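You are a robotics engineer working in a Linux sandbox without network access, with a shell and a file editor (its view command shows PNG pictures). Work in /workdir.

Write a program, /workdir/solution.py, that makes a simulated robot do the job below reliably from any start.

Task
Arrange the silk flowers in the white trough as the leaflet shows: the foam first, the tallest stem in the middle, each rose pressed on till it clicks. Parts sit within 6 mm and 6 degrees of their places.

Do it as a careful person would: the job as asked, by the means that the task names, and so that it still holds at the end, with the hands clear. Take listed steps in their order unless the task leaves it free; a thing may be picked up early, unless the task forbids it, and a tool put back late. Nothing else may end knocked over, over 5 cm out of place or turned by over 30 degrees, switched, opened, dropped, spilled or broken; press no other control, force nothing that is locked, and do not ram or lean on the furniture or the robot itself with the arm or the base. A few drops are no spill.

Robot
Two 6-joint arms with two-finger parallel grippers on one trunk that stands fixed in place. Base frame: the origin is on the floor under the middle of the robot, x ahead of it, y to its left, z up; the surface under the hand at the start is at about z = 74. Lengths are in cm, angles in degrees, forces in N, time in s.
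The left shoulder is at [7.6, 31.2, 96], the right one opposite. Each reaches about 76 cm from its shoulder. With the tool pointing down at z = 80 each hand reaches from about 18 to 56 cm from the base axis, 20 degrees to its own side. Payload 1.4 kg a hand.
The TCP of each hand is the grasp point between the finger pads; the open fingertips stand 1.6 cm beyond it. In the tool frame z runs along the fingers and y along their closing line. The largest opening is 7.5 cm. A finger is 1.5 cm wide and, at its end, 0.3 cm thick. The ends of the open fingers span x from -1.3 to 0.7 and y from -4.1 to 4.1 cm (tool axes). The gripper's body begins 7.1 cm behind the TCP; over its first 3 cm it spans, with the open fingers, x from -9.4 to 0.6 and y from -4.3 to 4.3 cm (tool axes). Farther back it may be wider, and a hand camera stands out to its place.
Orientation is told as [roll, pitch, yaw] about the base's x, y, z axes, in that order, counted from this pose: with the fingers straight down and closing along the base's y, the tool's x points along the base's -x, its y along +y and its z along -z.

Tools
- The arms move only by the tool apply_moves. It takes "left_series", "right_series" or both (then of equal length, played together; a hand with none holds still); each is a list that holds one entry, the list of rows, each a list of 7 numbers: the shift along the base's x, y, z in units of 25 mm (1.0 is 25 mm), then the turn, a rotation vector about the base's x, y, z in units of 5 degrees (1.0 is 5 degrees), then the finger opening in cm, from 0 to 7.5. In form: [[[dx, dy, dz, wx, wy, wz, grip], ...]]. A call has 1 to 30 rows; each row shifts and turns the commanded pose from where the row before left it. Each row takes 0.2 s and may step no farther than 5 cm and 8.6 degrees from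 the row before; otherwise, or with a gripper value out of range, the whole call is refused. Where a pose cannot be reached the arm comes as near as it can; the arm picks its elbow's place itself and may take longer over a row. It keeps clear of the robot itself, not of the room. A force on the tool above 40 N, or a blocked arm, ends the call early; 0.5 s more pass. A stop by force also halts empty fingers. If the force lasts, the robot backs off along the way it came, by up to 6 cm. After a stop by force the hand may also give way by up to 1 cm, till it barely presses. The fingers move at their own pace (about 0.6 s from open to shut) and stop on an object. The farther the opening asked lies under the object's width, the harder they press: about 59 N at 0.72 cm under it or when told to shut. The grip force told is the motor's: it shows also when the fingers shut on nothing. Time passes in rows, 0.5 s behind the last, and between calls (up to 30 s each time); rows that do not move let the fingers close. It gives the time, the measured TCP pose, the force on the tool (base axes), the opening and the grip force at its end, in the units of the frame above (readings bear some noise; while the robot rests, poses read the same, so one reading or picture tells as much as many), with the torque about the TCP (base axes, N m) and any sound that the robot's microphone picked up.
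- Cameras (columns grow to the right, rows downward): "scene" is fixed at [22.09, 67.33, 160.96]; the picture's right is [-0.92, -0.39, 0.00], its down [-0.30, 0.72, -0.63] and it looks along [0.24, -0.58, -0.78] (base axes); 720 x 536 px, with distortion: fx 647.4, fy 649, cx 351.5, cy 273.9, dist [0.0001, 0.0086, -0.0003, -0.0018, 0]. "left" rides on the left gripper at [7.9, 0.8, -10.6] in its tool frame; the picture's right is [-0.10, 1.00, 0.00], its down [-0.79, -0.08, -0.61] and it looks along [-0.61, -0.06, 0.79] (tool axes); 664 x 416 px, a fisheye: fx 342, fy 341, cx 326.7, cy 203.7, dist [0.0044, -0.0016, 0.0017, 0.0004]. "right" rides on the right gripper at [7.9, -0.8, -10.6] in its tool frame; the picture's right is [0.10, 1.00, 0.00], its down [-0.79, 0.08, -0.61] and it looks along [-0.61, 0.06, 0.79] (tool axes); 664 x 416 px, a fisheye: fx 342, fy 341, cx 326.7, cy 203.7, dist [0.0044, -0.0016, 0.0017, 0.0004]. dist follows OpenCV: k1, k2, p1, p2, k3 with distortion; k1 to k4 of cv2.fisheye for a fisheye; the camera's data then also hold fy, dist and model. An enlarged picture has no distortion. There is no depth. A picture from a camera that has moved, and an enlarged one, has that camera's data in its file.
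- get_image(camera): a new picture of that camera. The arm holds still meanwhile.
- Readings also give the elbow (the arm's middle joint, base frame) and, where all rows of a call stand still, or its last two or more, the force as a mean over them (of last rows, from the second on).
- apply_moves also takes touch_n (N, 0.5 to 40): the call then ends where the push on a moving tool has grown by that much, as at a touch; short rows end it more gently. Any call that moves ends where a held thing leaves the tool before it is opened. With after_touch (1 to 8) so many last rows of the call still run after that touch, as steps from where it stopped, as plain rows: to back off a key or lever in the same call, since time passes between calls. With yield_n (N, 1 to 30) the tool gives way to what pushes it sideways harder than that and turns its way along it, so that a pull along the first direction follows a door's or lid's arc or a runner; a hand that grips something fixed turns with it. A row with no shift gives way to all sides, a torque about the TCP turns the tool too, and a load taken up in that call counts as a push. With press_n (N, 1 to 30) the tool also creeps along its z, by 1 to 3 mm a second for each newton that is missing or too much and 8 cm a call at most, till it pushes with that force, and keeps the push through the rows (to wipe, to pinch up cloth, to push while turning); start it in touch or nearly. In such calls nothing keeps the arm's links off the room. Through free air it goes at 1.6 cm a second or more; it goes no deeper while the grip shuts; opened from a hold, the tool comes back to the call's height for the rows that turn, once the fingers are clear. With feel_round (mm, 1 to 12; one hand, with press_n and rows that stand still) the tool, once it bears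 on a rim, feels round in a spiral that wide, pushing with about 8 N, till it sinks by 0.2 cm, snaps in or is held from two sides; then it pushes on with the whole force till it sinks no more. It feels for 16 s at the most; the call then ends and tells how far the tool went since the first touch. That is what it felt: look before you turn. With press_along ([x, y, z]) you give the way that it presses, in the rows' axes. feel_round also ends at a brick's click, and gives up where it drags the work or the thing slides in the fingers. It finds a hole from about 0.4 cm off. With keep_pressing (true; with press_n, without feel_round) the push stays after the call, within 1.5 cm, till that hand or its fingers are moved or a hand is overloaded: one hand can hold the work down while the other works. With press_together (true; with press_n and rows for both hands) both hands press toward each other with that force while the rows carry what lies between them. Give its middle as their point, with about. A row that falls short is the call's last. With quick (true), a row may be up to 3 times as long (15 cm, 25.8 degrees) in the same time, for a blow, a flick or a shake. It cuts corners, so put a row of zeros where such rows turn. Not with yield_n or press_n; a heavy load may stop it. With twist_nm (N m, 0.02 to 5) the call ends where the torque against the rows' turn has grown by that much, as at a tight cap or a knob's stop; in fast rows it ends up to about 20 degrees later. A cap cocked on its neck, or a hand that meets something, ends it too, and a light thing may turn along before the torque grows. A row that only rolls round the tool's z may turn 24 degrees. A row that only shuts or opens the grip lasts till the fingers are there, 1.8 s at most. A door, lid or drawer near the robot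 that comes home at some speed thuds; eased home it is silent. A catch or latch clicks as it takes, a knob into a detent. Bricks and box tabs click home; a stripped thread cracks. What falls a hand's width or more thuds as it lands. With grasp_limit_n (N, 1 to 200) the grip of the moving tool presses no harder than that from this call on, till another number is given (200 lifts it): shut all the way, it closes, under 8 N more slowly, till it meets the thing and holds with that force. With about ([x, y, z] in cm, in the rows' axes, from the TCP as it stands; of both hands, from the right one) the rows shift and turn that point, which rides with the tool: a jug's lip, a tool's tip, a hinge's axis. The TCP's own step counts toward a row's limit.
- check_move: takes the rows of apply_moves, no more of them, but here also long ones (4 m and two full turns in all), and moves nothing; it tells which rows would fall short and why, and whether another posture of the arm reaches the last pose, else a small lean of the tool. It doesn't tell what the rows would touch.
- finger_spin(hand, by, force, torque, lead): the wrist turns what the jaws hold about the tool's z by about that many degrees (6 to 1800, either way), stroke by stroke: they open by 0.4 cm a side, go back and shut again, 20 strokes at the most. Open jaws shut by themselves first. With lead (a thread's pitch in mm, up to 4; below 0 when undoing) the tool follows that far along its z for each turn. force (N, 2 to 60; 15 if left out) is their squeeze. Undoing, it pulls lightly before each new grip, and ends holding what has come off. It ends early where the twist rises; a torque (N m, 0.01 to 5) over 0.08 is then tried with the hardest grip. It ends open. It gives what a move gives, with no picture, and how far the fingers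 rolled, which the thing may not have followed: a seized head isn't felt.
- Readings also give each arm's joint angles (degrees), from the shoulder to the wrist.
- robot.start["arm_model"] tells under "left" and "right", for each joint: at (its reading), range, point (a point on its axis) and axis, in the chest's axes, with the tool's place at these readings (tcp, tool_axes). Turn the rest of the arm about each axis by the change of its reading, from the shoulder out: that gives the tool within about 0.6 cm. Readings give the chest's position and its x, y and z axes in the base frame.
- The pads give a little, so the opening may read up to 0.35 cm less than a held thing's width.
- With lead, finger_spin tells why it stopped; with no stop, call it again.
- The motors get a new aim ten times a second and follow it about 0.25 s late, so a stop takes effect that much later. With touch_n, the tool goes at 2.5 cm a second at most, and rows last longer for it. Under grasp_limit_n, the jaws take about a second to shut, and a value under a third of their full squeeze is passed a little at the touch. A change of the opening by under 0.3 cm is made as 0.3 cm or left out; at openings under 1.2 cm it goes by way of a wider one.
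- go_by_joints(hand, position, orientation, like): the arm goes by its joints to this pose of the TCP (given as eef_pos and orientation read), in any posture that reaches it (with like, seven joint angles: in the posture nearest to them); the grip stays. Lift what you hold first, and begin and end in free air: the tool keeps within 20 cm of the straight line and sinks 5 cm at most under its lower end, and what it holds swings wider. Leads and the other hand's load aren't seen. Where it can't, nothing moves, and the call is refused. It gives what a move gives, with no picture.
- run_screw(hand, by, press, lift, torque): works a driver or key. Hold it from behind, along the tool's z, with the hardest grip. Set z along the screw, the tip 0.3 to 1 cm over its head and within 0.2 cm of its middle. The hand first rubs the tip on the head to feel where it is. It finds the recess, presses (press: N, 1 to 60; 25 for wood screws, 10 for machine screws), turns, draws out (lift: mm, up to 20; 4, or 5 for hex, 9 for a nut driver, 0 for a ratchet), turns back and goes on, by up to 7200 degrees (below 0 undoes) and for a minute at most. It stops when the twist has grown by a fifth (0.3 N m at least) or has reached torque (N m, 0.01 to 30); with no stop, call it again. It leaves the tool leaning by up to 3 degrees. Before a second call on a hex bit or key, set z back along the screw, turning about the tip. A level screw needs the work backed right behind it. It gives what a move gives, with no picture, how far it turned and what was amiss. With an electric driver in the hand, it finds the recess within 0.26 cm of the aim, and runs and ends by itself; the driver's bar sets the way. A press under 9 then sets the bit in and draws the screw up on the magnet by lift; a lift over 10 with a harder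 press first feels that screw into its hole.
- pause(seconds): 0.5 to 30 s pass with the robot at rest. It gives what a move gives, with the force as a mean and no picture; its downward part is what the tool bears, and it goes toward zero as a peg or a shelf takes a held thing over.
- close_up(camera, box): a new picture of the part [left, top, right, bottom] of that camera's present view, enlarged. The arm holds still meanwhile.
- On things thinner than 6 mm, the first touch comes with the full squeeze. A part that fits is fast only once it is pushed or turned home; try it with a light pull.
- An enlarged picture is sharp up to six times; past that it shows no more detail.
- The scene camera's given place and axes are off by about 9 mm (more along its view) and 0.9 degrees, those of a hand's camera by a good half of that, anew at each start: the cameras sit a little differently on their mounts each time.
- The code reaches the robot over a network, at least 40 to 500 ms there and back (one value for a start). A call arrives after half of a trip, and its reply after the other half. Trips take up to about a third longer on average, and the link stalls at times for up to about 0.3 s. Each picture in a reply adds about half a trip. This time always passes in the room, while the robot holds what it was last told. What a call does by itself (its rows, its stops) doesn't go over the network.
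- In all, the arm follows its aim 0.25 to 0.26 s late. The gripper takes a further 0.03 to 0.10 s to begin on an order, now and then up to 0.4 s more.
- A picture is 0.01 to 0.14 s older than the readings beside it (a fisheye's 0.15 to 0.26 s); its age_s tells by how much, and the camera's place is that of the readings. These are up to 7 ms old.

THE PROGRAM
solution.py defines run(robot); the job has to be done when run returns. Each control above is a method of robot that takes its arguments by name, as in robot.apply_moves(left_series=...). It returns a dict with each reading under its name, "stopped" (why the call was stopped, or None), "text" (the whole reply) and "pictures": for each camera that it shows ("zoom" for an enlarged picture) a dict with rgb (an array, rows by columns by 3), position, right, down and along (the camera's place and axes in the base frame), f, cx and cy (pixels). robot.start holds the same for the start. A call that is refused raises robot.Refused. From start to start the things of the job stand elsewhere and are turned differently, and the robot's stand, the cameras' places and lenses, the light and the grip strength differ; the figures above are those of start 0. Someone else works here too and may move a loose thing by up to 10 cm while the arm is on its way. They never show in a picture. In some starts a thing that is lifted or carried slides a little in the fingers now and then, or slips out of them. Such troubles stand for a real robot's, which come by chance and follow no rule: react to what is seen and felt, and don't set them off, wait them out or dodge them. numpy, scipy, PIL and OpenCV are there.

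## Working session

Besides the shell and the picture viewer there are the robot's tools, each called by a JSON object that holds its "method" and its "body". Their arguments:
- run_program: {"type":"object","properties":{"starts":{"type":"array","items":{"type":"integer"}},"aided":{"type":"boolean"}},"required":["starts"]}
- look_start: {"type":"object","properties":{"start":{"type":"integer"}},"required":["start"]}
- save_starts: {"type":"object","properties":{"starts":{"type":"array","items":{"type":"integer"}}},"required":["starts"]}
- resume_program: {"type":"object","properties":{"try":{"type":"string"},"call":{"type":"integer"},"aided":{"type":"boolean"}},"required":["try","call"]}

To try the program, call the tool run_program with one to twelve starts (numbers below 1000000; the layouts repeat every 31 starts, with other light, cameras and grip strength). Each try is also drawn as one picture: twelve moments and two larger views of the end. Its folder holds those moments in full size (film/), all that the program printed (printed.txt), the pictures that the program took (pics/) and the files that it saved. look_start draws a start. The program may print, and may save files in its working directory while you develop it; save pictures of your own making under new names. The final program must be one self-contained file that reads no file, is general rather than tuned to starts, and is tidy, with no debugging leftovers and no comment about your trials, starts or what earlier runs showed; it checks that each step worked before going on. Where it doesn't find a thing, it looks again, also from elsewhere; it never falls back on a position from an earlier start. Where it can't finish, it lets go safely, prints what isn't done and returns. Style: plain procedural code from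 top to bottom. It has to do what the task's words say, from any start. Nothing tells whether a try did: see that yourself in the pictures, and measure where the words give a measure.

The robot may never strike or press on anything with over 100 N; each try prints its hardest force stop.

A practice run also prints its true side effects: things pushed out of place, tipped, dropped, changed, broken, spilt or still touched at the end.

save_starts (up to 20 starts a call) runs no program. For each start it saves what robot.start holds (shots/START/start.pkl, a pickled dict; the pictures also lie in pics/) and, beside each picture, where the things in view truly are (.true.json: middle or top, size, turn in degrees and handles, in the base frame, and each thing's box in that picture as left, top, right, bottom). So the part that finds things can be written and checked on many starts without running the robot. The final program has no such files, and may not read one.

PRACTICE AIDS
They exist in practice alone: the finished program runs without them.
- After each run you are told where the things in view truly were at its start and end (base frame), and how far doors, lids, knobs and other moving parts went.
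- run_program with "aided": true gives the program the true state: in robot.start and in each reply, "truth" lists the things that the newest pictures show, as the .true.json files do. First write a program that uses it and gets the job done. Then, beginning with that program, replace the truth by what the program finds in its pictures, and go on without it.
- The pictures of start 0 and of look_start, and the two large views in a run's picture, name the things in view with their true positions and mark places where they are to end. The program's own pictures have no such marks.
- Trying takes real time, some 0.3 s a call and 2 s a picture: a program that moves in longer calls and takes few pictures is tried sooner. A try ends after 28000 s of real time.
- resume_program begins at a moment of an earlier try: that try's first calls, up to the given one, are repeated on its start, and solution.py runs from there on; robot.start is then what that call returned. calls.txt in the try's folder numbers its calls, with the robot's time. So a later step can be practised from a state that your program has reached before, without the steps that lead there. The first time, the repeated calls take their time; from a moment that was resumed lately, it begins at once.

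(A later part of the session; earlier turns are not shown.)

```bash
cd /workdir; cat src/d_motion.py src/e_world.py
```

```text
# ---------------------------------------------------------------- the arms

class Trouble(Exception):
    """A step did not work."""


def read_pose(reading, name):
    rotation = Rotation.from_euler("xyz", reading[name + "_orientation"], degrees=True).as_matrix()
    return frame(reading[name + "_eef_pos"], rotation @ np.diag([-1.0, 1.0, -1.0]))


def camera_pose(picture):
    axes = np.array([picture["right"], picture["down"], picture["along"]]).T
    return frame(picture["position"], Rotation.from_matrix(axes).as_matrix())


def make_hand(robot, name, things):
    """A hand's state. offset and askew take its read pose to its true one; mount is its camera in
    the tool frame; whim is how many degrees it varies its lookouts, so that a new try differs from the last."""
    picture = robot.start["pictures"][name]
    read = read_pose(robot.start, name)
    grey = np.median(picture["rgb"][-20:-4, 230:430].reshape(-1, 3), 0)
    mount = inverse(read) @ camera_pose(picture)
    return SimpleNamespace(robot=robot, name=name, side=1 if name == "left" else -1, reply=robot.start, read=read,
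                           base=np.array(robot.start["arm_model"][name]["point"][0]) * (1, 1, 0),
                           grip=7.5, width=robot.start[name + "_width"], offset=np.zeros(3), askew=np.eye(3),
                           told_mount=mount, mount=mount, white=np.float32(grey / grey[1]), lens=picture,
                           errors=[], things=things, other=None, whim=0.0)


def tool(hand):
    return frame(hand.read[:3, 3] + hand.offset, hand.read[:3, :3] @ hand.askew)


def correct(hand, pose):
    """Takes note of where the tool truly is."""
    hand.offset, hand.askew = pose[:3, 3] - hand.read[:3, 3], hand.read[:3, :3].T @ pose[:3, :3]
    hand.errors.append((pose, hand.offset, hand.askew))


def recall(hand, goal):
    """Takes on the errors that the arm last showed in the posture nearest to a pose."""
    def unlike(k):
        pose = hand.errors[k][0]
        return np.linalg.norm(pose[:3, 3] - goal[:3, 3]) + np.linalg.norm(turn_of(goal @ inverse(pose))) / 3 - 0.1 * k

    if hand.errors:
        _, hand.offset, hand.askew = hand.errors[min(range(len(hand.errors)), key=unlike)]


def outward(hand, point):
    """The azimuth from the arm's base to a point."""
    return heading(point - hand.base)


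def reach_margin(hand, pose):
    """About how many degrees the nearest joint keeps from its end of travel at a tool pose."""
    wrist = apply(pose, (-4.4, 0, -16.6))
    plane = turn((0, 0, outward(hand, wrist)))
    axes, (radial, _, height) = plane.T @ pose[:3, :3], (wrist - hand.base) @ plane
    yaw, pitch = np.arcsin(np.clip(axes[1, 2], -1, 1)), np.arctan2(-axes[2, 2], axes[0, 2])
    roll = np.arctan2(-axes[1, 0], axes[1, 1])
    ahead, above = radial - 2 - 7.4 * np.cos(pitch), height - 96 + 7.4 * np.sin(pitch)
    span, upper, fore = np.hypot(ahead, above), 26.4, 25.2
    if span >= upper + fore:
        return 10 * (upper + fore - span) - 25
    bend = np.degrees(np.arccos((span ** 2 - upper ** 2 - fore ** 2) / (2 * upper * fore)))
    shoulder = np.degrees(np.arctan2(ahead, above) - np.arccos((span ** 2 + upper ** 2 - fore ** 2) / (2 * span * upper)))
    elbow = bend + 13.8
    wrist_pitch = np.degrees(pitch) + 90 - shoulder - elbow
    return min(bend - 25, 172 - elbow, shoulder + 85, 86 - abs(wrist_pitch), 80 - np.degrees(abs(yaw)),
               115 - np.degrees(abs(roll)))


def note(hand, reply):
    for h in (hand, hand.other):
        h.reply, h.read, h.width = reply, read_pose(reply, h.name), reply[h.name + "_width"]


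def series(hand, rows):
    """Rows of shift (cm) and turn (degrees) in the robot's units."""
    return {hand.name + "_series": [[[*map(float, row / (2.5, 2.5, 2.5, 5, 5, 5)), float(hand.grip)] for row in rows]]}


def objection(hand, *poses):
    """Why the arm cannot go by way of the poses (its limits, the other arm); None if it can."""
    rows = [between(a, b) for a, b in zip((tool(hand), *poses), poses)]
    text = hand.robot.check_move(**series(hand, rows))["text"]
    return text if "fall short" in text else None


def play(hand, rows, **options):
    """Plays rows of shift and turn. Tells why the arm stopped early, if it did."""
    for k in range(0, len(rows), 30):
        note(hand, hand.robot.apply_moves(**series(hand, rows[k:k + 30]), **options))
        if hand.reply["stopped"]:
            return hand.reply["stopped"]
    return None


def between(start, end):
    """The shift and turn from one pose to another."""
    return np.r_[end[:3, 3] - start[:3, 3], turn_of(end @ inverse(start))]


def rows_of(step, pace):
    """Rows that make a shift and turn, pace cm at a time."""
    count = int(max(np.linalg.norm(step[:3]) / pace, np.linalg.norm(step[3:]) / min(2.5 * pace, 8)) + 1)
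    return [step / count] * count


def move(hand, *poses, pace=3.0):
    """Moves through free air by way of the poses."""
    rows, start = [], tool(hand)
    for pose in poses:
        rows += rows_of(between(start, pose), pace)
        start = pose
    stopped = play(hand, rows + [np.zeros(6)])
    if stopped:
        raise Trouble(f"the {hand.name} hand was stopped on its way ({stopped})")


def settle(hand, pose, within=0.08, pivot=(0, 0, 0)):
    """Works off what the soft joints fall short of a pose, as measured at a point of the tool frame."""
    for _ in range(6):
        now = tool(hand)
        if np.linalg.norm(apply(pose, pivot) - apply(now, pivot)) < within and np.linalg.norm(turn_of(pose @ inverse(now))) < 0.8:
            break
        move(hand, pose, pace=1.0)


def open_to(hand, opening):
    hand.grip = opening
    play(hand, [np.zeros(6)] * 3)


def shut(hand, force):
    hand.grip = 0
    for _ in range(5):
        before = hand.width
        play(hand, [np.zeros(6)] * 4, grasp_limit_n=force)
        if abs(hand.width - before) < 0.05:
            break


def raised(pose, cm):
    return frame(UP * cm) @ pose


# ---------------------------------------------------------------- the things and the room between them

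def cloud_of(shape, pitch):
    """Points about pitch cm apart on the edges of a shape."""
    ends = np.vstack([p.points[p.edges[:, :2]] for p in shape])
    cloud = np.vstack([np.linspace(a, b, int(np.linalg.norm(b - a) / pitch) + 2) for a, b in ends])
    return cloud[np.unique(np.round(cloud * 1.5 / pitch), axis=0, return_index=True)[1]]


def make_thing(name, shape, local, on=None, grip=0.0, width=0.0):
    """A thing at the pose local on another thing, in a hand, or (on is None) in the base frame.
    grip is the height at which it is held, width what the fingers then read."""
    return SimpleNamespace(name=name, shape=shape, cloud=cloud_of(shape, 0.6), local=local, on=on, doubt=None,
                           grip=grip, width=width)


def where(thing):
    if thing is None:
        return np.eye(4)
    return tool(thing) if hasattr(thing, "robot") else where(thing.on) @ thing.local


def attach(thing, on, pose):
    thing.on, thing.local = on, inverse(where(on)) @ pose


def rides_on(thing, carrier):
    return thing is carrier or (getattr(thing, "on", None) is not None and rides_on(thing.on, carrier))


def held(thing):
    return hasattr(thing.on, "robot")


def whole(thing, things):
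    """A thing's shape with all that rides on it, which only hides parts of it."""
    shape = list(thing.shape)
    for part in things:
        if part.on is thing:
            shape += placed(part.local, whole(part, things), plain=True)
    return shape


def arm_shape(hand):
    """The hand with its wrist and forearm, where they are."""
    wrist, elbow = apply(tool(hand), (-4.4, 0, -16.6)), np.array(hand.reply[hand.name + "_elbow"])
    ball = 5.0 * unit(np.array([(x, y, z) for x in (-1, 0, 1) for y in (-1, 0, 1) for z in (-1, 0, 1) if x or y or z]))
    return placed(tool(hand), gripper_shape(hand.width)) + [piece(np.r_[wrist + ball, elbow + ball])]


def obstacles(hand, *ignored):
    """Points on everything that a hand has to keep clear of."""
    clouds = [apply(where(t), t.cloud) for t in hand.things
              if not any(rides_on(t, carrier) for carrier in (hand, *ignored))]
    return np.vstack(clouds + [cloud_of(arm_shape(hand.other), 1.5)])


def clearance(shape, pose, points):
    """How far a shape at a pose keeps from the points and the table, at least."""
    points = apply(inverse(pose), points)
    least = min(5.0, corners(shape, pose)[:, 2].min() - TABLE)
    for p in shape:
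        near = points[np.all((points > p.points.min(0) - least) & (points < p.points.max(0) + least), 1)]
        if len(near):
            least = min(least, (near @ p.planes[:, :3].T + p.planes[:, 3]).max(1).min())
    return least


def loaded(hand):
    """The hand's shape with what it holds."""
    return gripper_shape(hand.width) + [p for t in hand.things if t.on is hand for p in placed(t.local, t.shape)]


def path(start, end):
    poses = [start]
    for row in rows_of(between(start, end), 2.0):
        poses.append(frame(poses[-1][:3, 3] + row[:3], turn(row[3:]) @ poses[-1][:3, :3]))
    return poses


def clear_of(hand, pose, height, back, unwind):
    """A pose taken up to a height, back towards the arm's base, and by a share round to the arm's own direction."""
    azimuth = outward(hand, pose[:3, 3])
    swing = (azimuth - heading(pose[:3, 1]) + 90 + 180) % 360 - 180
    shift = UP * max(0, height - pose[2, 3]) - back * towards(azimuth)
    return frame(pose[:3, 3] + shift, turn(UP * swing * unwind) @ pose[:3, :3])


def route_to(hand, goal):
    """Two poses by way of which the hand gets to a goal, over or round whatever stands in between; or None."""
    start, body, points = tool(hand), loaded(hand), obstacles(hand)
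    wanted = min(3.0, clearance(body, start, points) - 0.2, clearance(body, goal, points) - 0.2)
    supple = min(8, reach_margin(hand, start) - 1, reach_margin(hand, goal) - 1)
    ways = [(rise, back, unwind) for rise in (0, 3, 6, 10, 15, 20, 26) for back in (0, 7) for unwind in (0, 0.6)]

    def routes():
        tight = []
        for rise, back, unwind in sorted(ways, key=lambda way: way[0] + 0.6 * way[1] + 12 * way[2]):
            a, b = (clear_of(hand, p, min(start[2, 3], goal[2, 3]) + rise, back, unwind) for p in (start, goal))
            across = path(a, b)
            merit = min(reach_margin(hand, p) - supple for p in across) / 5
            if merit > -2:
                merit = min(merit, min(clearance(body, p, points) for p in across) - 2.5,
                            min(clearance(body, p, points) for p in path(start, a) + path(b, goal)) - wanted)
            if merit >= 0:
                yield a, b
            elif merit > -2:
                tight.append((merit, a, b))
        print('   tight routes', sorted(float(round(t[0], 1)) for t in tight)[::-1][:4])  #dbg
        yield from (route[1:] for route in sorted(tight, key=lambda route: -route[0]))

    for route in routes():
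        why = objection(hand, *route, goal)
        if why is None:
            return route
        if "no clear posture" in why:
            break
    return None


def travel(hand, goal, route=None):
    """Moves to a pose in free air."""
    route = route or route_to(hand, goal)
    if route is None:
        raise Trouble(f"the {hand.name} hand finds no free way")
    first = route[0] @ inverse(tool(hand))
    recall(hand, goal)
    move(hand, first @ tool(hand), route[1], goal)
    short = np.linalg.norm(tool(hand)[:3, 3] - goal[:3, 3])
    if short > 4:
        raise Trouble(f"the {hand.name} hand does not get to where it should")
    if short > 1.2:
        move(hand, goal)
```

```bash
cd /workdir; cat src/f_look.py src/h_run.py
```

```text
# ---------------------------------------------------------------- looking

def view_of(picture, pose, white):
    return SimpleNamespace(rgb=picture["rgb"].astype(np.float32) / white, pose=pose, f=picture["f"],
                           fy=picture.get("fy", picture["f"]), cx=picture["cx"], cy=picture["cy"],
                           dist=picture.get("dist"), model=picture.get("model"), cover=[])


def white_of(rgb, rough):
    """The colour that white has in a picture: that of its brightest parts among those near a rough estimate."""
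    pixels = rgb[::3, ::3].reshape(-1, 3) + 1.0
    tints = pixels / pixels[:, 1:2]
    pale = (np.abs(np.log(tints / rough)).max(1) < 0.2) & (pixels.max(1) < 250)
    if pale.mean() < 0.05:
        return rough
    return np.float32(np.median(tints[pale & (pixels[:, 1] >= np.percentile(pixels[pale, 1], 80))], 0) * (1, 1, 1.02))


def snap(hand, points=None, margin=18):
    """A picture from a hand's camera: the whole view, or enlarged round the points."""
    if points is None:
        picture = hand.robot.get_image(camera=hand.name)["pictures"][hand.name]
        hand.white = white_of(picture["rgb"], hand.white)
    else:
        lens = view_of(hand.lens, tool(hand) @ hand.mount, hand.white)
        size = np.array(lens.rgb.shape[1::-1])
        pixels = np.clip(project(lens, np.asarray(points)), 0, size)
        half = np.clip((pixels.max(0) - pixels.min(0)).max() / 2 + margin, 45, 207)
        middle = np.clip((pixels.max(0) + pixels.min(0)) / 2, half, size - half)
        box = [int(c) for c in (*(middle - half), *(middle + half))]
        picture = hand.robot.close_up(camera=hand.name, box=box)["pictures"]["zoom"]
    hand.read = camera_pose(picture) @ inverse(hand.told_mount)
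    return view_of(picture, tool(hand) @ hand.mount, hand.white)


def screened(view, hand, thing):
    """The view, with everything noted that may hide parts of the thing; for None, only the hands with their loads."""
    view.cover = placed(view.pose @ inverse(hand.mount), gripper_shape(hand.width))
    view.cover += arm_shape(hand.other)
    view.cover += [p for t in hand.things if (held(t) if thing is None else not rides_on(t, thing))
                   for p in placed(where(t), t.shape, plain=True)]
    return view


def calibrate(hand):
    """Finds how the camera sits on the hand, from the open fingertips against the far background."""
    tips = fingertips_shape(hand.width)
    best = (0, None)
    for azimuth, tilt in ((15, 62), (35, 70), (0, 75)):
        move(hand, tool_pose(hand.base + (30, 0, 104), hand.side * azimuth, tilt))
        view = snap(hand, corners([p for p in tips if p.colour], tool(hand)), 35)
        for nearer in (0, 1, -1, 2, -2):
            guess = frame(nearer * unit(view.pose[:3, 3] - tool(hand)[:3, 3])) @ tool(hand)
            pose, quality = best_fit([view], tips, guess, (1, 1, 1, 0.1, 0.1, 3), 0.9)
            best = max(best, (quality, inverse(pose) @ view.pose), key=lambda b: b[0])
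        if best[0] > 0.8:
            break
    if best[0] < 0.6:
        raise Trouble(f"the {hand.name} camera does not show the fingertips")
    hand.mount = best[1]


def anchor(hand, view, thing, pose):
    """A thing that stands on the table was seen at a pose. Shares the difference out between the
    thing's place and the hand's errors (a Kalman step), so that the hand and its view agree with it."""
    relative = inverse(tool(hand)) @ pose
    tcp, seen = hand.read[:3, 3], hand.read @ relative
    seen = turn_about(tcp, turn_between(seen[:3, 2], UP)) @ seen
    lever = np.r_[np.radians(np.cross(UP, seen[:3, 3] - tcp)[:2]), 1]
    noise = 3.0 ** 2 * np.outer(lever, lever) + np.diag([0.8, 0.8, 0.5]) ** 2
    state = np.r_[thing.local[:2, 3], heading(thing.local[:3, 0])]
    news = np.r_[seen[:2, 3], heading(seen[:3, 0])] - state
    news[2] = (news[2] + 180) % 360 - 180
    print('   anchor', hand.name, thing.name, news, 'none' if thing.doubt is None else round(news @ np.linalg.solve(thing.doubt + noise, news), 1))  #dbg
    if thing.doubt is None or news @ np.linalg.solve(thing.doubt + noise, news) > 16:
        thing.doubt = np.eye(3) * 1e4
    gain = thing.doubt @ np.linalg.inv(thing.doubt + noise)
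    thing.doubt = thing.doubt - gain @ thing.doubt
    x, y, yaw = state + gain @ news
    thing.local = frame((x, y, thing.local[2, 3]), turn((0, 0, yaw)))
    correct(hand, thing.local @ inverse(relative))
    view.pose = tool(hand) @ hand.mount


def sight(hand, thing, reach=6.0, swing=15.0):
    """Looks for a thing on the table from where the hand is. Gives the view, or None if it isn't seen."""
    shape, slack = whole(thing, hand.things), (2, 2, 2, 5, 5, 5)
    view = screened(snap(hand), hand, thing)
    pose, quality = best_fit([view], shape, thing.local, slack, tries=0)
    if quality < 0.85:
        guess, _ = search(view, shape, thing.local, reach, swing)
        pose, quality = max((pose, quality), best_fit([view], shape, guess, slack, 0.8), key=lambda r: r[1])
    expected = np.linalg.norm(pose[:3, 3] - thing.local[:3, 3]) < 1.2
    if quality < (0.58 if expected else 0.7) or np.linalg.norm(turn_between(pose[:3, 2], UP)) > 12:
        return None
    anchor(hand, view, thing, pose)
    return view


def confirm(hand, thing):
    """Sees from where the hand is that a thing on the table still stands in its place."""
    place = thing.local[:3, 3]
    if not sight(hand, thing, 12) or np.linalg.norm(thing.local[:3, 3] - place) > 2.5:
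        raise Trouble(f"the {thing.name} is not where it was")


def sight_stem(hand, stem, points):
    """An enlarged view of the points, with the hand anchored on the head of a standing stem; None if that isn't seen."""
    view = screened(snap(hand, points, 30), hand, None)
    head = stem.shape + [lathe([(1, -1), (1, stem.grip - 5)], sides=6)]
    head += [p for t in hand.things if t is not stem and not held(t)
             for p in placed(inverse(where(stem)) @ where(t), t.shape, plain=True)]
    pose, quality = best_fit([view], head, where(stem), (1, 1, 1, 1.5, 1.5, 0.01), 0.9, (0, 0, stem.grip))
    if quality < 0.6:
        return None
    view.pose = where(stem) @ inverse(pose) @ view.pose
    correct(hand, view.pose @ inverse(hand.mount))
    return view


def close_look(hand, thing, points, margin=18):
    """An enlarged view of the points, with the hand anchored on a thing in it; None if that isn't seen."""
    view = screened(snap(hand, points, margin), hand, thing)
    pose, quality = best_fit([view], whole(thing, hand.things), thing.local, (1, 1, 1, 2, 2, 2), 0.85)
    if quality < 0.65:
        return None
    anchor(hand, view, thing, pose)
    return view


def view_pose(hand, point, azimuth, elevation, distance, lift=16):
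    """The tool pose from which the camera sees a point, lift degrees clear of the fingertips."""
    pose = tool_pose((0, 0, 0), azimuth, 52.4 + lift - elevation)
    sight_line = towards(azimuth) * np.cos(np.radians(elevation)) - UP * np.sin(np.radians(elevation))
    return frame(point - sight_line * distance - apply(pose, hand.told_mount[:3, 3])) @ pose


def look_from(hand, points, azimuth, elevation, distance, screens=(), unlike=None):
    """Takes the hand to a free pose near the wished one from which its camera sees the points, past the
    things in screens and from well aside of the azimuth unlike. Gives the azimuth that it looks in."""
    middle = (points.max(0) + points.min(0)) / 2
    body, near = loaded(hand), obstacles(hand)
    other = arm_shape(hand.other) + [p for t in screens for p in placed(where(t), t.shape)]
    lens = view_of(hand.lens, np.eye(4), hand.white)
    azimuth, elevation = (azimuth, elevation) + RANDOM.uniform(-1, 1, 2) * hand.whim
    queue = sorted((abs(a) / 8 + abs(e) / 8 + abs(d) / 4, False, azimuth + a, elevation + e, distance + d)
                   for a in range(-40, 41, 8) for e in (0, -8, 8, 16, -16) for d in (0, 4, -4, 8, 13, 18))
    barred = []
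    while queue and len(barred) < 10:
        cost, weighed, *wish = heapq.heappop(queue)
        pose = view_pose(hand, middle, *wish)
        if not weighed:
            if (unlike is None or abs(wish[0] - unlike) > 22) and reach_margin(hand, pose) > 5 and clearance(body, pose, near) > 4:
                lens.pose = pose @ hand.mount
                seen = in_picture(lens, project(lens, points), 15) & ~blocked(other + placed(pose, body), lens.pose[:3, 3], points)
                heapq.heappush(queue, (cost + 12 * (1 - seen.mean()), True, *wish))
        elif all(np.linalg.norm(pose[:3, 3] - place) > 4.5 for place in barred):
            route = route_to(hand, pose)
            if route:
                print('   look', hand.name, np.round(wish), 'cost %.1f' % cost, len(barred))  #dbg
                travel(hand, pose, route)
                return wish[0]
            barred.append(pose[:3, 3])
    raise Trouble(f"the {hand.name} hand finds no place to look from")


def locate(hand, thing):
    """Finds a thing on the table near its last known place, from one lookout after another.
    Where it stands well away from that place, a second look has to bear that out."""
    for swing, elevation, distance, reach in ((0, 50, 37, 9), (0, 60, 42, 15), (25, 55, 40, 15), (-25, 55, 40, 15), (0, 50, 36, 15)):
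        place = thing.local[:3, 3]
        look_from(hand, apply(thing.local, thing.cloud[::20]), outward(hand, place) + swing, elevation, distance)
        view = sight(hand, thing, reach, 37.5)
        if view and np.linalg.norm(thing.local[:3, 3] - place) < 3:
            return view
    raise Trouble(f"the {thing.name} is not to be seen")


def stereo(hand, ground, points, azimuths, elevation, distance, screens=()):
    """Two enlarged views of the points from different sides, as poses on the thing ground.
    The hand starts at the nearer lookout."""
    local = apply(inverse(ground.local), points)
    facing = heading(tool(hand)[:3, 1]) - 90
    views, taken = [], None
    for azimuth in sorted(azimuths, key=lambda a: abs(a - facing)):
        taken = look_from(hand, apply(ground.local, local), azimuth, elevation, distance, screens, taken)
        view = close_look(hand, ground, apply(ground.local, local))
        if view is None:
            confirm(hand, ground)
            view = close_look(hand, ground, apply(ground.local, local))
        if view is None:
            raise Trouble(f"the {ground.name} is not seen well enough")
        views.append((view, inverse(ground.local) @ view.pose))
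    for view, relative in views:
        view.pose = ground.local @ relative
    return [view for view, _ in views]


# ---------------------------------------------------------------- the job

def load_of(hand):
    return next((t for t in hand.things if t.on is hand), None)


def withdraw(hand):
    """Takes a hand away from the work: up with what it holds, or else open, back and out of the way."""
    points = obstacles(hand)
    if load_of(hand):
        rise = next((z for z in range(9) if clearance(loaded(hand), raised(tool(hand), z), points) > 1.5), 8)
        move(hand, raised(tool(hand), rise + 0.5), pace=1.0)
        return
    if clearance(loaded(hand), tool(hand), points) < 1.5:
        open_to(hand, min(7.5, max(hand.grip, hand.width + 1.5)))
        back_off(hand, points)
    park(hand)


def attempt(hands, step, *arguments):
    """Does a step, beginning anew after any trouble. Tells whether it got done."""
    for k in range(4):
        try:
            for hand in hands:
                hand.whim = 6.0 * k
                if k:
                    withdraw(hand)
            step(*arguments)
            return True
        except (Trouble, hands[0].robot.Refused) as trouble:
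            print(f"Trouble: {trouble}.")
    return False


def survey(left, right, stem_stand, rose_stand, roses):
    for hand, stand in ((left, stem_stand), (right, rose_stand)):
        calibrate(hand)
        view = locate(hand, stand)
    sort_roses(view, rose_stand, roses)


def set_foam(hand, foam, trough):
    if foam.on is None:
        locate(hand, foam)
        park(hand)
    locate(hand.other, trough)
    park(hand.other)
    if not held(foam) and not (foam.on is trough and is_down(foam)):
        take_foam(hand, foam, trough)
    if held(foam):
        put_foam(hand, foam, trough)
    check_foam(hand.other, foam, trough)


def set_stem(hand, stem, foam, hole):
    depth = DEPTH - 0.15 if "stem" in stem.name else 1.6
    if hand.whim:
        locate(hand.other, foam)
    park(hand.other)
    if not held(stem) and not is_planted(stem, foam):
        take_part(hand, stem, apply(foam.local, (hole, 0, FOAM_HEIGHT - depth)))
    if held(stem):
        put_stem(hand, stem, foam, hole, depth)
    check_stems(hand.other, [stem], foam)
    if not is_planted(stem, foam):
        raise Trouble(f"the {stem.name} is not down in its hole")


def set_rose(hand, rose, stem, foam):
    if hand.whim:
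        locate(hand.other, foam)
    park(hand.other)
    if rose.on is not stem and not held(rose):
        take_part(hand, rose, seat_of(stem))
    if held(rose):
        put_rose(hand, rose, stem, foam)
    check_stems(hand.other, [stem], foam)


def look_over(left, right, stems, roses, foam, limit):
    """Sees that all stems are down in their holes, and stands up those that have come to lean by more than limit."""
    for rounds_left in (3, 2, 1, 0):
        park(left)
        check_stems(right, stems, foam)
        leaning = [rose for rose in roses if droop(rose.on) > limit]
        if not leaning or not rounds_left:
            break
        for rose in leaning:
            hand = left if rose.on.local[0, 3] < -2 else right
            park(hand)
            straighten(hand, rose, rose.on, foam)
        limit += 0.05
    if not all(is_planted(stem, foam) for stem in stems) or max(droop(rose.on) for rose in roses) > 0.6:
        raise Trouble("not all stems stand as they should")


def plan(left, right, trough, foam, stem_stand, rose_stand, stems, roses):
    """The steps in the leaflet's order: what each is about, its function and its arguments."""
    holes = (0, 4.6, -4.6, 9.2, -9.2, 13.2, -13.2)
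    planting = [(stem.name, set_stem, left, stem, foam, hole) for stem, hole in zip(stems, holes)]
    pressing = [(rose.name, set_rose, right, rose, stems[k], foam) for rose, k in zip(roses, (3, 4, 1, 2, 0))]
    looks = [("check of the roses", look_over, left, right, stems[:5], roses, foam, limit) for limit in (0.33, 0.42)]
    return [("first look", survey, left, right, stem_stand, rose_stand, roses), ("foam", set_foam, left, foam, trough),
            *planting[:5], *pressing, looks[0], *planting[5:], looks[1]]


def run(robot):
    trough, foam, stem_stand, rose_stand, stems, roses = made = make_things()
    things = [trough, foam, stem_stand, rose_stand, *stems, *roses]
    left, right = hands = make_hand(robot, "left", things), make_hand(robot, "right", things)
    left.other, right.other = right, left
    steps = plan(left, right, *made)
    while steps and attempt(hands, *steps[0][1:]):
        steps.pop(0)
    for hand in hands:
        attempt([hand], withdraw, hand)
    if steps:
        print("Not done: " + ", ".join(step[0] for step in steps) + ".")
    else:
        print("The flowers are arranged.")
```

```bash
cd /workdir; cat src/g_steps.py
```

```text
# ---------------------------------------------------------------- the steps

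def make_things():
    """The things of the job, at the places where the search for them begins."""
    trough = make_thing("trough", TROUGH, on_table(49, 4, -90))
    foam = make_thing("foam", FOAM, on_table(37, 1, -90), width=3.1)
    stem_stand = make_thing("stem stand", STEM_STAND, on_table(50, 37, -90))
    rose_stand = make_thing("rose stand", ROSE_STAND, on_table(50, -29, -90))
    kinds = [("tall stem", 17.9), ("medium stem", 14.3), ("medium stem", 14.3), ("short stem", 10.7), ("short stem", 10.7)]
    shapes = [(name, stem_shape(length), length - 1.5, 1.25) for name, length in kinds] + [("leaf sprig", SPRIG, 12.0, 1.9)] * 2
    stems = [make_thing(name, shape, frame((*at, SEAT)), stem_stand, grip, width)
             for (name, shape, grip, width), at in zip(shapes, TUBES)]
    roses = [make_thing(colour + " rose", rose_shape(colour), frame((*at, SEAT)), rose_stand, 2.7, 3.66)
             for colour, at in zip(("blue", "blue", "white", "white", "pink"), CUPS)]
    return trough, foam, stem_stand, rose_stand, stems, roses


def sort_roses(view, stand, roses):
    """Tells by their colours which rose sits in which cup of the stand."""
    patch = np.array([(x, y, SEAT + 3.2) for x in (-0.9, -0.3, 0.3, 0.9) for y in (-0.9, -0.3, 0.3, 0.9)])
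    rgb = sample(view.rgb, project(view, apply(stand.local, [patch + (*at, 0) for at in CUPS])))
    scores = np.array([likeness(rgb, rose.name.split()[0]).mean(1) for rose in roses])
    chosen = linear_sum_assignment(scores, maximize=True)
    print('colours', chosen[1], scores[chosen])  #dbg
    if scores[chosen].min() < 0.25:
        raise Trouble("the colours of the roses are not clear")
    for rose, cup in zip(roses, chosen[1]):
        rose.local = frame((*CUPS[cup], SEAT))


def park(hand):
    """Takes an empty hand out of the way and opens it."""
    rest = tool_pose(hand.base + (26, 0, 106), 0, 35)
    if np.linalg.norm(between(tool(hand), rest)[:3]) > 3:
        travel(hand, rest)
    if hand.grip < 7.5:
        open_to(hand, 7.5)


def hold(hand, thing, pose):
    """Moves the held thing to a pose close by."""
    goal = pose @ inverse(thing.local)
    move(hand, goal, pace=1.0)
    settle(hand, goal, pivot=thing.local[:3, 3])


def lower(hand, thing, pose, step=0.5):
    """Takes the held thing straight down to a pose in short steps, each aimed anew. Tells how far above it it stopped."""
    goal = pose @ inverse(thing.local)
    left, behind = tool(hand)[2, 3] - goal[2, 3], 0.0
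    while left > 0.1 and behind < 1.2:
        wanted = max(0.0, left - step)
        move(hand, raised(goal, wanted), pace=0.3)
        left = tool(hand)[2, 3] - goal[2, 3]
        behind = max(0.0, behind + left - wanted - 0.05)
    show(hand, 'lower %.2f %.2f' % (left, behind))  #dbg
    return left


def take_foam(hand, foam, trough):
    ground = foam.on or foam
    locate(hand, ground)
    grasps = [tool_pose((0, 0, FOAM_HEIGHT + 0.4), 0, tilt) for tilt in range(20, 50, 5)]
    grasp = max(grasps, key=lambda g: min(12, *(reach_margin(hand, raised(where(t), z) @ g) for t in (foam, trough) for z in (0, 9))))
    open_to(hand, 7.5)
    travel(hand, raised(where(foam), 3.5) @ grasp)
    confirm(hand, ground)
    move(hand, raised(where(foam), 2) @ grasp, where(foam) @ grasp, pace=1.0)
    settle(hand, where(foam) @ grasp, 0.15)
    shut(hand, 30)
    if not 2.5 < hand.width < FOAM_WIDTH:
        raise Trouble("the foam is not in the hand")
    attach(foam, hand, where(foam))
    move(hand, raised(tool(hand), 8), pace=1.5)


def measure_foam(eye, foam, trough, width, elevation=35):
    """The foam's pose on the trough, as the free hand's camera sees it."""
    shape = [piece(p.points * (1, width / FOAM_WIDTH, 1), p.colour) for p in FOAM]
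    points = np.r_[corners(TROUGH[:1], trough.local), corners(FOAM[:1], where(foam))][::7]
    views = [screened(view, eye, foam) for view in stereo(eye, trough, points, (15, 45), elevation, 40)]
    pose, quality = best_fit(views, shape, where(foam), (1.5, 1.5, 1.5, 4, 6, 4), 0.8)
    print('foam off', pp(inverse(trough.local) @ pose))  #dbg
    if quality < 0.5:
        raise Trouble("the foam is not seen at the trough")
    return inverse(trough.local) @ pose


def put_foam(hand, foam, trough):
    eye = hand.other
    travel(hand, raised(trough.local, RIM + 1.5) @ inverse(foam.local))
    correct(hand, trough.local @ measure_foam(eye, foam, trough, hand.width) @ inverse(foam.local))
    aim = 0.0
    for _ in range(10):
        hold(hand, foam, trough.local @ frame((aim, 0, RIM + 0.7)))
        off = measure_foam(eye, foam, trough, hand.width)
        attach(foam, hand, trough.local @ off)
        if abs(off[0, 3] - aim) > 0.15 or abs(off[1, 3]) > 0.4 or np.linalg.norm(turn_of(off)) > 1.5:
            continue
        lower(hand, foam, trough.local @ frame((aim, 0, RIM - 2)))
        off = measure_foam(eye, foam, trough, hand.width)
        attach(foam, hand, trough.local @ off)
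        if off[2, 3] + 14.6 * abs(off[2, 0]) < RIM - 1.2:
            break
        aim = np.clip(aim - 0.15 * np.sign(off[2, 0]), -0.3, 0.3)
        move(hand, raised(tool(hand), RIM + 1.5 - off[2, 3]), pace=1.0)
    else:
        raise Trouble("the foam does not go into the trough")
    lower(hand, foam, raised(trough.local, FLOOR), 0.8)
    open_to(hand, 7.0)
    attach(foam, trough, raised(trough.local, FLOOR))
    move(hand, raised(tool(hand), 6))


def is_down(foam):
    return foam.local[2, 3] + 14.6 * abs(foam.local[2, 0]) < FLOOR + 0.5


def check_foam(eye, foam, trough):
    """Sees that the foam lies flat on the trough's floor. From then on the two are found as one."""
    off = measure_foam(eye, foam, trough, FOAM_WIDTH, 45)
    attach(foam, trough, trough.local @ off)
    if not is_down(foam):
        raise Trouble("the foam is not down in the trough")
    pose = where(foam)
    attach(foam, None, raised(on_table(*pose[:2, 3], heading(pose[:3, 0])), FLOOR))
    foam.doubt = trough.doubt
    attach(trough, foam, trough.local)


BACK_OFF = frame((0, 0, -5))
ACROSS = 52
SIGHT_LINE = [piece([(7.9, -0.8, -15.6), (7.9, 0.8, -15.6), (2, -0.6, -1), (2, 0.6, -1), (0.6, 0, -2)])]


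def upright(position, azimuth):
    return frame(position, turn((0, 0, azimuth)))


def ease(hand, poses, opening, points):
    """How easily the hand takes up the poses: the least of its clearance (cm) and its reach."""
    body = gripper_shape(opening)
    reach = min(reach_margin(hand, pose) for pose in poses) / 8
    return min(reach, 1.5) if reach < 0 else min(reach, 1.5, *(clearance(body, pose, points) for pose in poses))


def best_azimuth(hand, foot, grasp, rise, opening, points, widest=180, middle=0):
    """The azimuth, up to widest either way of middle, from which the hand best gets at a part with its foot there,
    backs off it and lifts it, and best sees it on the way in; with its merit."""
    options = []
    for swing in range(-70, 71, 7):
        azimuth = outward(hand, foot) + swing
        pose = upright(foot, azimuth) @ grasp
        poses = [pose, pose @ frame((0, 0, -2.5)), pose @ BACK_OFF, raised(pose, rise / 2), raised(pose, rise)]
        if abs(azimuth - middle) <= widest:
            hidden = clearance(SIGHT_LINE, pose, points) < 0.2
            options.append((ease(hand, poses, opening, points) - abs(swing) / 150 - 0.4 * hidden, azimuth))
    return max(options)


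def plan_grasp(hand, part, goal):
    """The azimuth and the grasp with which to take an upright part, so that it can be set down with its foot at the goal."""
    points = obstacles(hand, part)
    tilts, widest = ((40, 45, 50, 35, 55), ACROSS) if "rose" in part.name else ((35, 40, 30, 45, 50, 55), 180)
    options = []
    for k, tilt in enumerate(tilts):
        grasp = tool_pose((0, 0, part.grip), 0, tilt)
        here, azimuth = best_azimuth(hand, where(part)[:3, 3], grasp, 4.5, part.width + 2, points)
        there, _ = best_azimuth(hand, goal, grasp, 3.5 if "rose" in part.name else 6.0, part.width + 1, points, widest)
        options.append((min(here, there) + 0.1 * (here + there) - 0.05 * k, azimuth, grasp))
    return max(options, key=lambda option: option[0])[1:]


def along(thing, *heights):
    return apply(where(thing), [(0, 0, z) for z in heights])


def fit_upright(views, hand, thing, slack, enough=0.85):
    """Fits a round thing in a hand's views; slack is sideways (cm), lengthways (cm) and lean (degrees)."""
    views = [screened(view, hand, thing) for view in views]
    side, length, lean = slack
    return best_fit(views, whole(thing, hand.things), where(thing), (side, side, length, lean, lean, 0.01), enough, (0, 0, thing.grip))


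def take_part(hand, part, goal):
    """Draws a stem, sprig or rose out of its stand."""
    stand = part.on
    locate(hand, stand)
    azimuth, grasp = plan_grasp(hand, part, goal)
    attach(part, stand, upright(where(part)[:3, 3], azimuth))
    open_to(hand, part.width + 2)
    travel(hand, where(part) @ grasp @ BACK_OFF)
    if not ("stem" in part.name and sight_stem(hand, part, along(part, part.grip + 1.5, part.grip - 5))):
        confirm(hand, stand)
    move(hand, where(part) @ grasp @ frame((0, 0, -3)), where(part) @ grasp, pace=1.0)
    settle(hand, where(part) @ grasp, 0.15)
    shut(hand, 200)
    show(hand, 'shut')  #dbg
    if abs(hand.width - part.width) > 0.45:
        raise Trouble(f"the {part.name} is not in the hand")
    attach(part, hand, where(part))
    move(hand, raised(tool(hand), 4.8), pace=1.0)


def back_off(hand, points):
    """Draws the open hand up or back, whichever way keeps it farthest from the points, in steps that are each aimed anew."""
    start = tool(hand)
    back = -towards(heading(start[:3, 1]) - 90)
    ways = [unit(UP * up + back * (1 - up)) for up in (0.5, 0.7, 1.0, 0.35, 0.2)]
    way = max(ways, key=lambda way: min(ease(hand, [frame(way * cm) @ start], hand.width, points) - 0.2 * min(cm, 4) for cm in range(1, 7)))
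    print('back off', way, [round(float(ease(hand, [frame(way * cm) @ start], hand.width, points)), 1) for cm in range(7)])  #dbg
    for cm in (1.2, 3, 6):
        move(hand, frame(way * cm) @ start, pace=1.0)
        print('    backed', between(frame(way * cm) @ start, tool(hand)))  #dbg


def let_go(hand, part):
    """Opens as far as the neighbours of a part allow, and backs off it."""
    points, pose = obstacles(hand, part), tool(hand)
    gap = max((0.5, 0.75, 1.0), key=lambda gap: min(gap, clearance(gripper_shape(part.width + 2 * gap), pose, points)))
    open_to(hand, part.width + 2 * gap)
    back_off(hand, points)


def view_stems(eye, stems, foam, *heights):
    """Two views of stems at the foam, from a height above their feet up to their heads."""
    places = [apply(inverse(foam.local), where(stem)[:3, 3])[0] for stem in stems]
    points = [apply(foam.local, [(x, 0, FOAM_HEIGHT) for x in HOLES if min(abs(x - place) for place in places) < 8])]
    points += [along(stem, *heights, stem.grip + 1) for stem in stems]
    others = [t for t in eye.things if rides_on(t, foam) and t.grip and not any(rides_on(t, stem) for stem in stems)]
    return stereo(eye, foam, np.vstack(points), (-25 * eye.side, -60 * eye.side), 28, 34, others)


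def measure_stem(hand, stem, foam, mouth, slack):
    """Finds the held stem at a hole's mouth with the free hand's camera. Gives its foot's offset from the mouth,
    its lean and whether it was seen well."""
    pose, quality = fit_upright(view_stems(hand.other, [stem], foam, 0, 3, 6), hand.other, stem, (slack, 1.0, 4))
    if quality < 0.35:
        raise Trouble(f"the {stem.name} is not seen over the foam")
    correct(hand, pose @ inverse(stem.local))
    print('stem off', pose[:3, 3] - apply(foam.local, mouth), turn_between(pose[:3, 2], UP))  #dbg
    return pose[:3, 3] - apply(foam.local, mouth), turn_between(pose[:3, 2], UP), quality > 0.5


def put_stem(hand, stem, foam, hole, depth):
    """Sets a stem or sprig into a hole of the foam and lets go of it at that depth."""
    mouth = (hole, 0, FOAM_HEIGHT)
    _, azimuth = best_azimuth(hand, apply(foam.local, mouth) - UP * depth, inverse(stem.local), depth + 2.5, stem.width + 1, obstacles(hand))
    travel(hand, upright(apply(foam.local, np.add(mouth, (1.5 * np.sign(hole), 0, 2.5))), azimuth) @ inverse(stem.local))
    seen = False
    for k in range(6):
        off, lean, seen = measure_stem(hand, stem, foam, mouth, 0.6 if seen else 1.2)
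        straight = turn(lean) @ where(stem)[:3, :3]
        hold(hand, stem, frame(apply(foam.local, mouth) + UP * 0.6, straight))
        if k and seen and np.linalg.norm(off[:2]) < 0.25 and np.linalg.norm(lean) < 1.5:
            break
    else:
        raise Trouble(f"the {stem.name} does not line up with its hole")
    if lower(hand, stem, frame(apply(foam.local, mouth) - UP * depth, straight), 0.7) > 0.6:
        raise Trouble(f"the {stem.name} does not go into its hole")
    attach(stem, foam, frame(apply(foam.local, mouth) - UP * DEPTH, straight))
    let_go(hand, stem)


def check_stems(eye, stems, foam):
    """Notes how stems or sprigs stand in the foam."""
    views = view_stems(eye, stems, foam, 4, 7)
    for stem in stems:
        pose, quality = fit_upright(views, eye, stem, (0.5, 0.7, 3))
        print('in foam', stem.name, pp(inverse(foam.local) @ pose), 'q %.2f' % quality)  #dbg
        if quality < 0.5:
            raise Trouble(f"the {stem.name} is not seen in the foam")
        attach(stem, foam, pose)


def stray(stem, height):
    """The offset, along the foam's axes, of a point of a stem from where it is when that stands upright in the nearest hole."""
    point = apply(stem.local, (0, 0, height))
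    return point - (min(HOLES, key=lambda x: abs(x - point[0])), 0, FOAM_HEIGHT - DEPTH + height)


def is_planted(stem, foam):
    return stem.on is foam and np.linalg.norm(stray(stem, 0)[:2]) < 0.5 and stray(stem, 0)[2] < 0.55


def droop(stem):
    """How far sideways a stem's lean takes its rose."""
    return np.linalg.norm(stray(stem, stem.grip + 2.6)[:2])


def measure_rose(hand, rose, stem):
    """Finds the held rose against the stem below it, where the lines of sight from both hands meet.
    Gives its offset from its seat."""
    points = np.r_[along(stem, stem.grip - 4, stem.grip), along(rose, 0, 3)]
    grasp, lines = rose.local, []
    for eye in (hand, hand.other):
        view = sight_stem(eye, stem, points)
        if view is None:
            raise Trouble(f"the {stem.name} is not seen under the {rose.name}")
        pose, quality = best_fit([screened(view, eye, rose)], SOCKET, tool(hand) @ grasp, (0.7, 0.7, 0.7, 2, 2, 0.01), 0.85, (0, 0, 0.6))
        if quality < 0.55:
            raise Trouble(f"the {rose.name} is not seen over its stem")
        grasp = inverse(tool(hand)) @ pose
        lines.append((pose[:3, 3], unit(pose[:3, 3] - view.pose[:3, 3])))
    points, ways = np.array(lines).transpose(1, 0, 2)
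    if abs((points[0] - points[1]) @ unit(np.cross(*ways))) > 0.6:
        raise Trouble(f"the two views of the {rose.name} disagree")
    aside = [np.eye(3) - 0.98 * np.outer(way, way) for way in ways]
    foot = np.linalg.solve(sum(aside), sum(a @ point for a, point in zip(aside, points)))
    attach(rose, hand, frame(foot, pose[:3, :3]))
    print('rose off', pp(frame(-seat_of(stem)) @ where(rose)), 'gap', lines[0][0] - foot, lines[1][0] - foot)  #dbg
    return foot - seat_of(stem)


def seat_of(stem):
    return along(stem, stem.grip + 0.6)[0]


def press(hand):
    """Presses straight down till a click is heard, then eases off. The soft joints yield outward and
    upward under the load, so the command leads the other way. Tells whether it clicked."""
    start = tool(hand)
    ahead = towards(outward(hand, start[:3, 3]))
    lead = np.r_[-0.3 * ahead - 0.5 * UP, 0.85 * np.cross(UP, ahead)]
    for k in range(40):
        drift = between(tool(hand), start) * (1, 1, 0, 1, 1, 1)
        lead += 0.15 * drift
        stopped = play(hand, rows_of(lead + 0.6 * drift, 0.4) + [np.zeros(6)] * 2)
        clicked = any(word in str(hand.reply.get("heard")) for word in ("snap", "click"))
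        if clicked or stopped or hand.reply[hand.name + "_force"][2] > 32 or np.linalg.norm(drift[:2]) > 0.8:
            break
    show(hand, 'pressed %s %s %s %s' % (clicked, k, lead, between(start, tool(hand))))  #dbg
    for k in range(30):
        drift = between(tool(hand), start)
        if drift[2] < 0.45 and hand.reply[hand.name + "_force"][2] < 4:
            break
        play(hand, rows_of(drift * (0.8, 0.8, 0, 0.8, 0.8, 0.8) - 2 * lead, 0.5) + [np.zeros(6)] * 2)
    show(hand, 'eased %s %s' % (k, between(start, tool(hand))))  #dbg
    return clicked


def put_rose(hand, rose, stem, foam):
    eye = hand.other
    _, azimuth = best_azimuth(hand, seat_of(stem), inverse(rose.local), 3.5, rose.width + 1, obstacles(hand), ACROSS)
    travel(hand, upright(seat_of(stem) + UP * 3.4, azimuth) @ inverse(rose.local))
    points = np.r_[along(stem, stem.grip - 3, stem.grip - 1, stem.grip), along(rose, 0, 0.5)]
    others = [t for t in hand.things if rides_on(t, foam) and t.grip and t is not stem]
    print('az', azimuth)  #dbg
    look_from(eye, points, max(azimuth - 65, -ACROSS), 12, 33, others, azimuth)
    confirm(eye, foam)
    for k in range(8):
        off = measure_rose(hand, rose, stem)
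        straight = turn(turn_between(where(rose)[:3, 2], where(stem)[:3, 2])) @ where(rose)[:3, :3]
        hold(hand, rose, frame(seat_of(stem) + UP * 1.3, straight))
        if k and np.linalg.norm(off[:2]) < 0.2:
            lower(hand, rose, frame(seat_of(stem) + UP * 0.4, straight), 0.35)
            off = measure_rose(hand, rose, stem)
            if off[2] < 0.65 and np.linalg.norm(off[:2]) < 0.25:
                break
            move(hand, raised(tool(hand), 1.5), pace=0.5)
    else:
        raise Trouble(f"the {rose.name} does not go on its pin")
    park(eye)
    if not press(hand):
        raise Trouble(f"the {rose.name} does not click")
    attach(rose, stem, frame(seat_of(stem), where(stem)[:3, :3]))
    stand_up(hand, rose, stem, foam)


def stand_up(hand, rose, stem, foam):
    """Swings a gripped rose about its stem's hole until the stem stands upright, and lets go of it there."""
    for _ in range(4):
        check_stems(hand.other, [stem], foam)
        if droop(stem) < 0.13:
            break
        swing = np.cross(foam.local[:3, :3] @ stray(stem, stem.grip + 2.6), UP) / (stem.grip + 2.6 - DEPTH / 2)
        settle(hand, turn_about(along(stem, DEPTH / 2)[0], np.degrees(swing)) @ tool(hand), 0.05)
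    let_go(hand, rose)


def straighten(hand, rose, stem, foam):
    """Takes hold of a rose on a leaning stem, if there is room for that, and stands it up."""
    points, options = obstacles(hand, stem), []
    for tilt in (45, 50, 55, 60, 65, 70):
        grasp = tool_pose((0, 0, rose.grip), 0, tilt)
        merit, azimuth = best_azimuth(hand, seat_of(stem), grasp, 0, rose.width + 1.5, points, 58, heading(foam.local[:3, 1]))
        options.append((merit, where(rose) @ upright((0, 0, 0), azimuth - heading(where(rose)[:3, 0])) @ grasp))
    merit, goal = max(options, key=lambda option: option[0])
    print('straighten', hand.name, rose.name, merit)  #dbg
    if merit < -0.2:
        return
    park(hand.other)
    open_to(hand, rose.width + 1.5)
    travel(hand, goal @ BACK_OFF)
    if not sight_stem(hand, stem, along(stem, stem.grip - 4, stem.grip + 3)):
        raise Trouble(f"the {stem.name} is not where it was")
    move(hand, goal @ frame((0, 0, -3)), goal, pace=1.0)
    settle(hand, goal, 0.1)
    shut(hand, 5)
    stand_up(hand, rose, stem, foam)
    check_stems(hand.other, [stem], foam)
```

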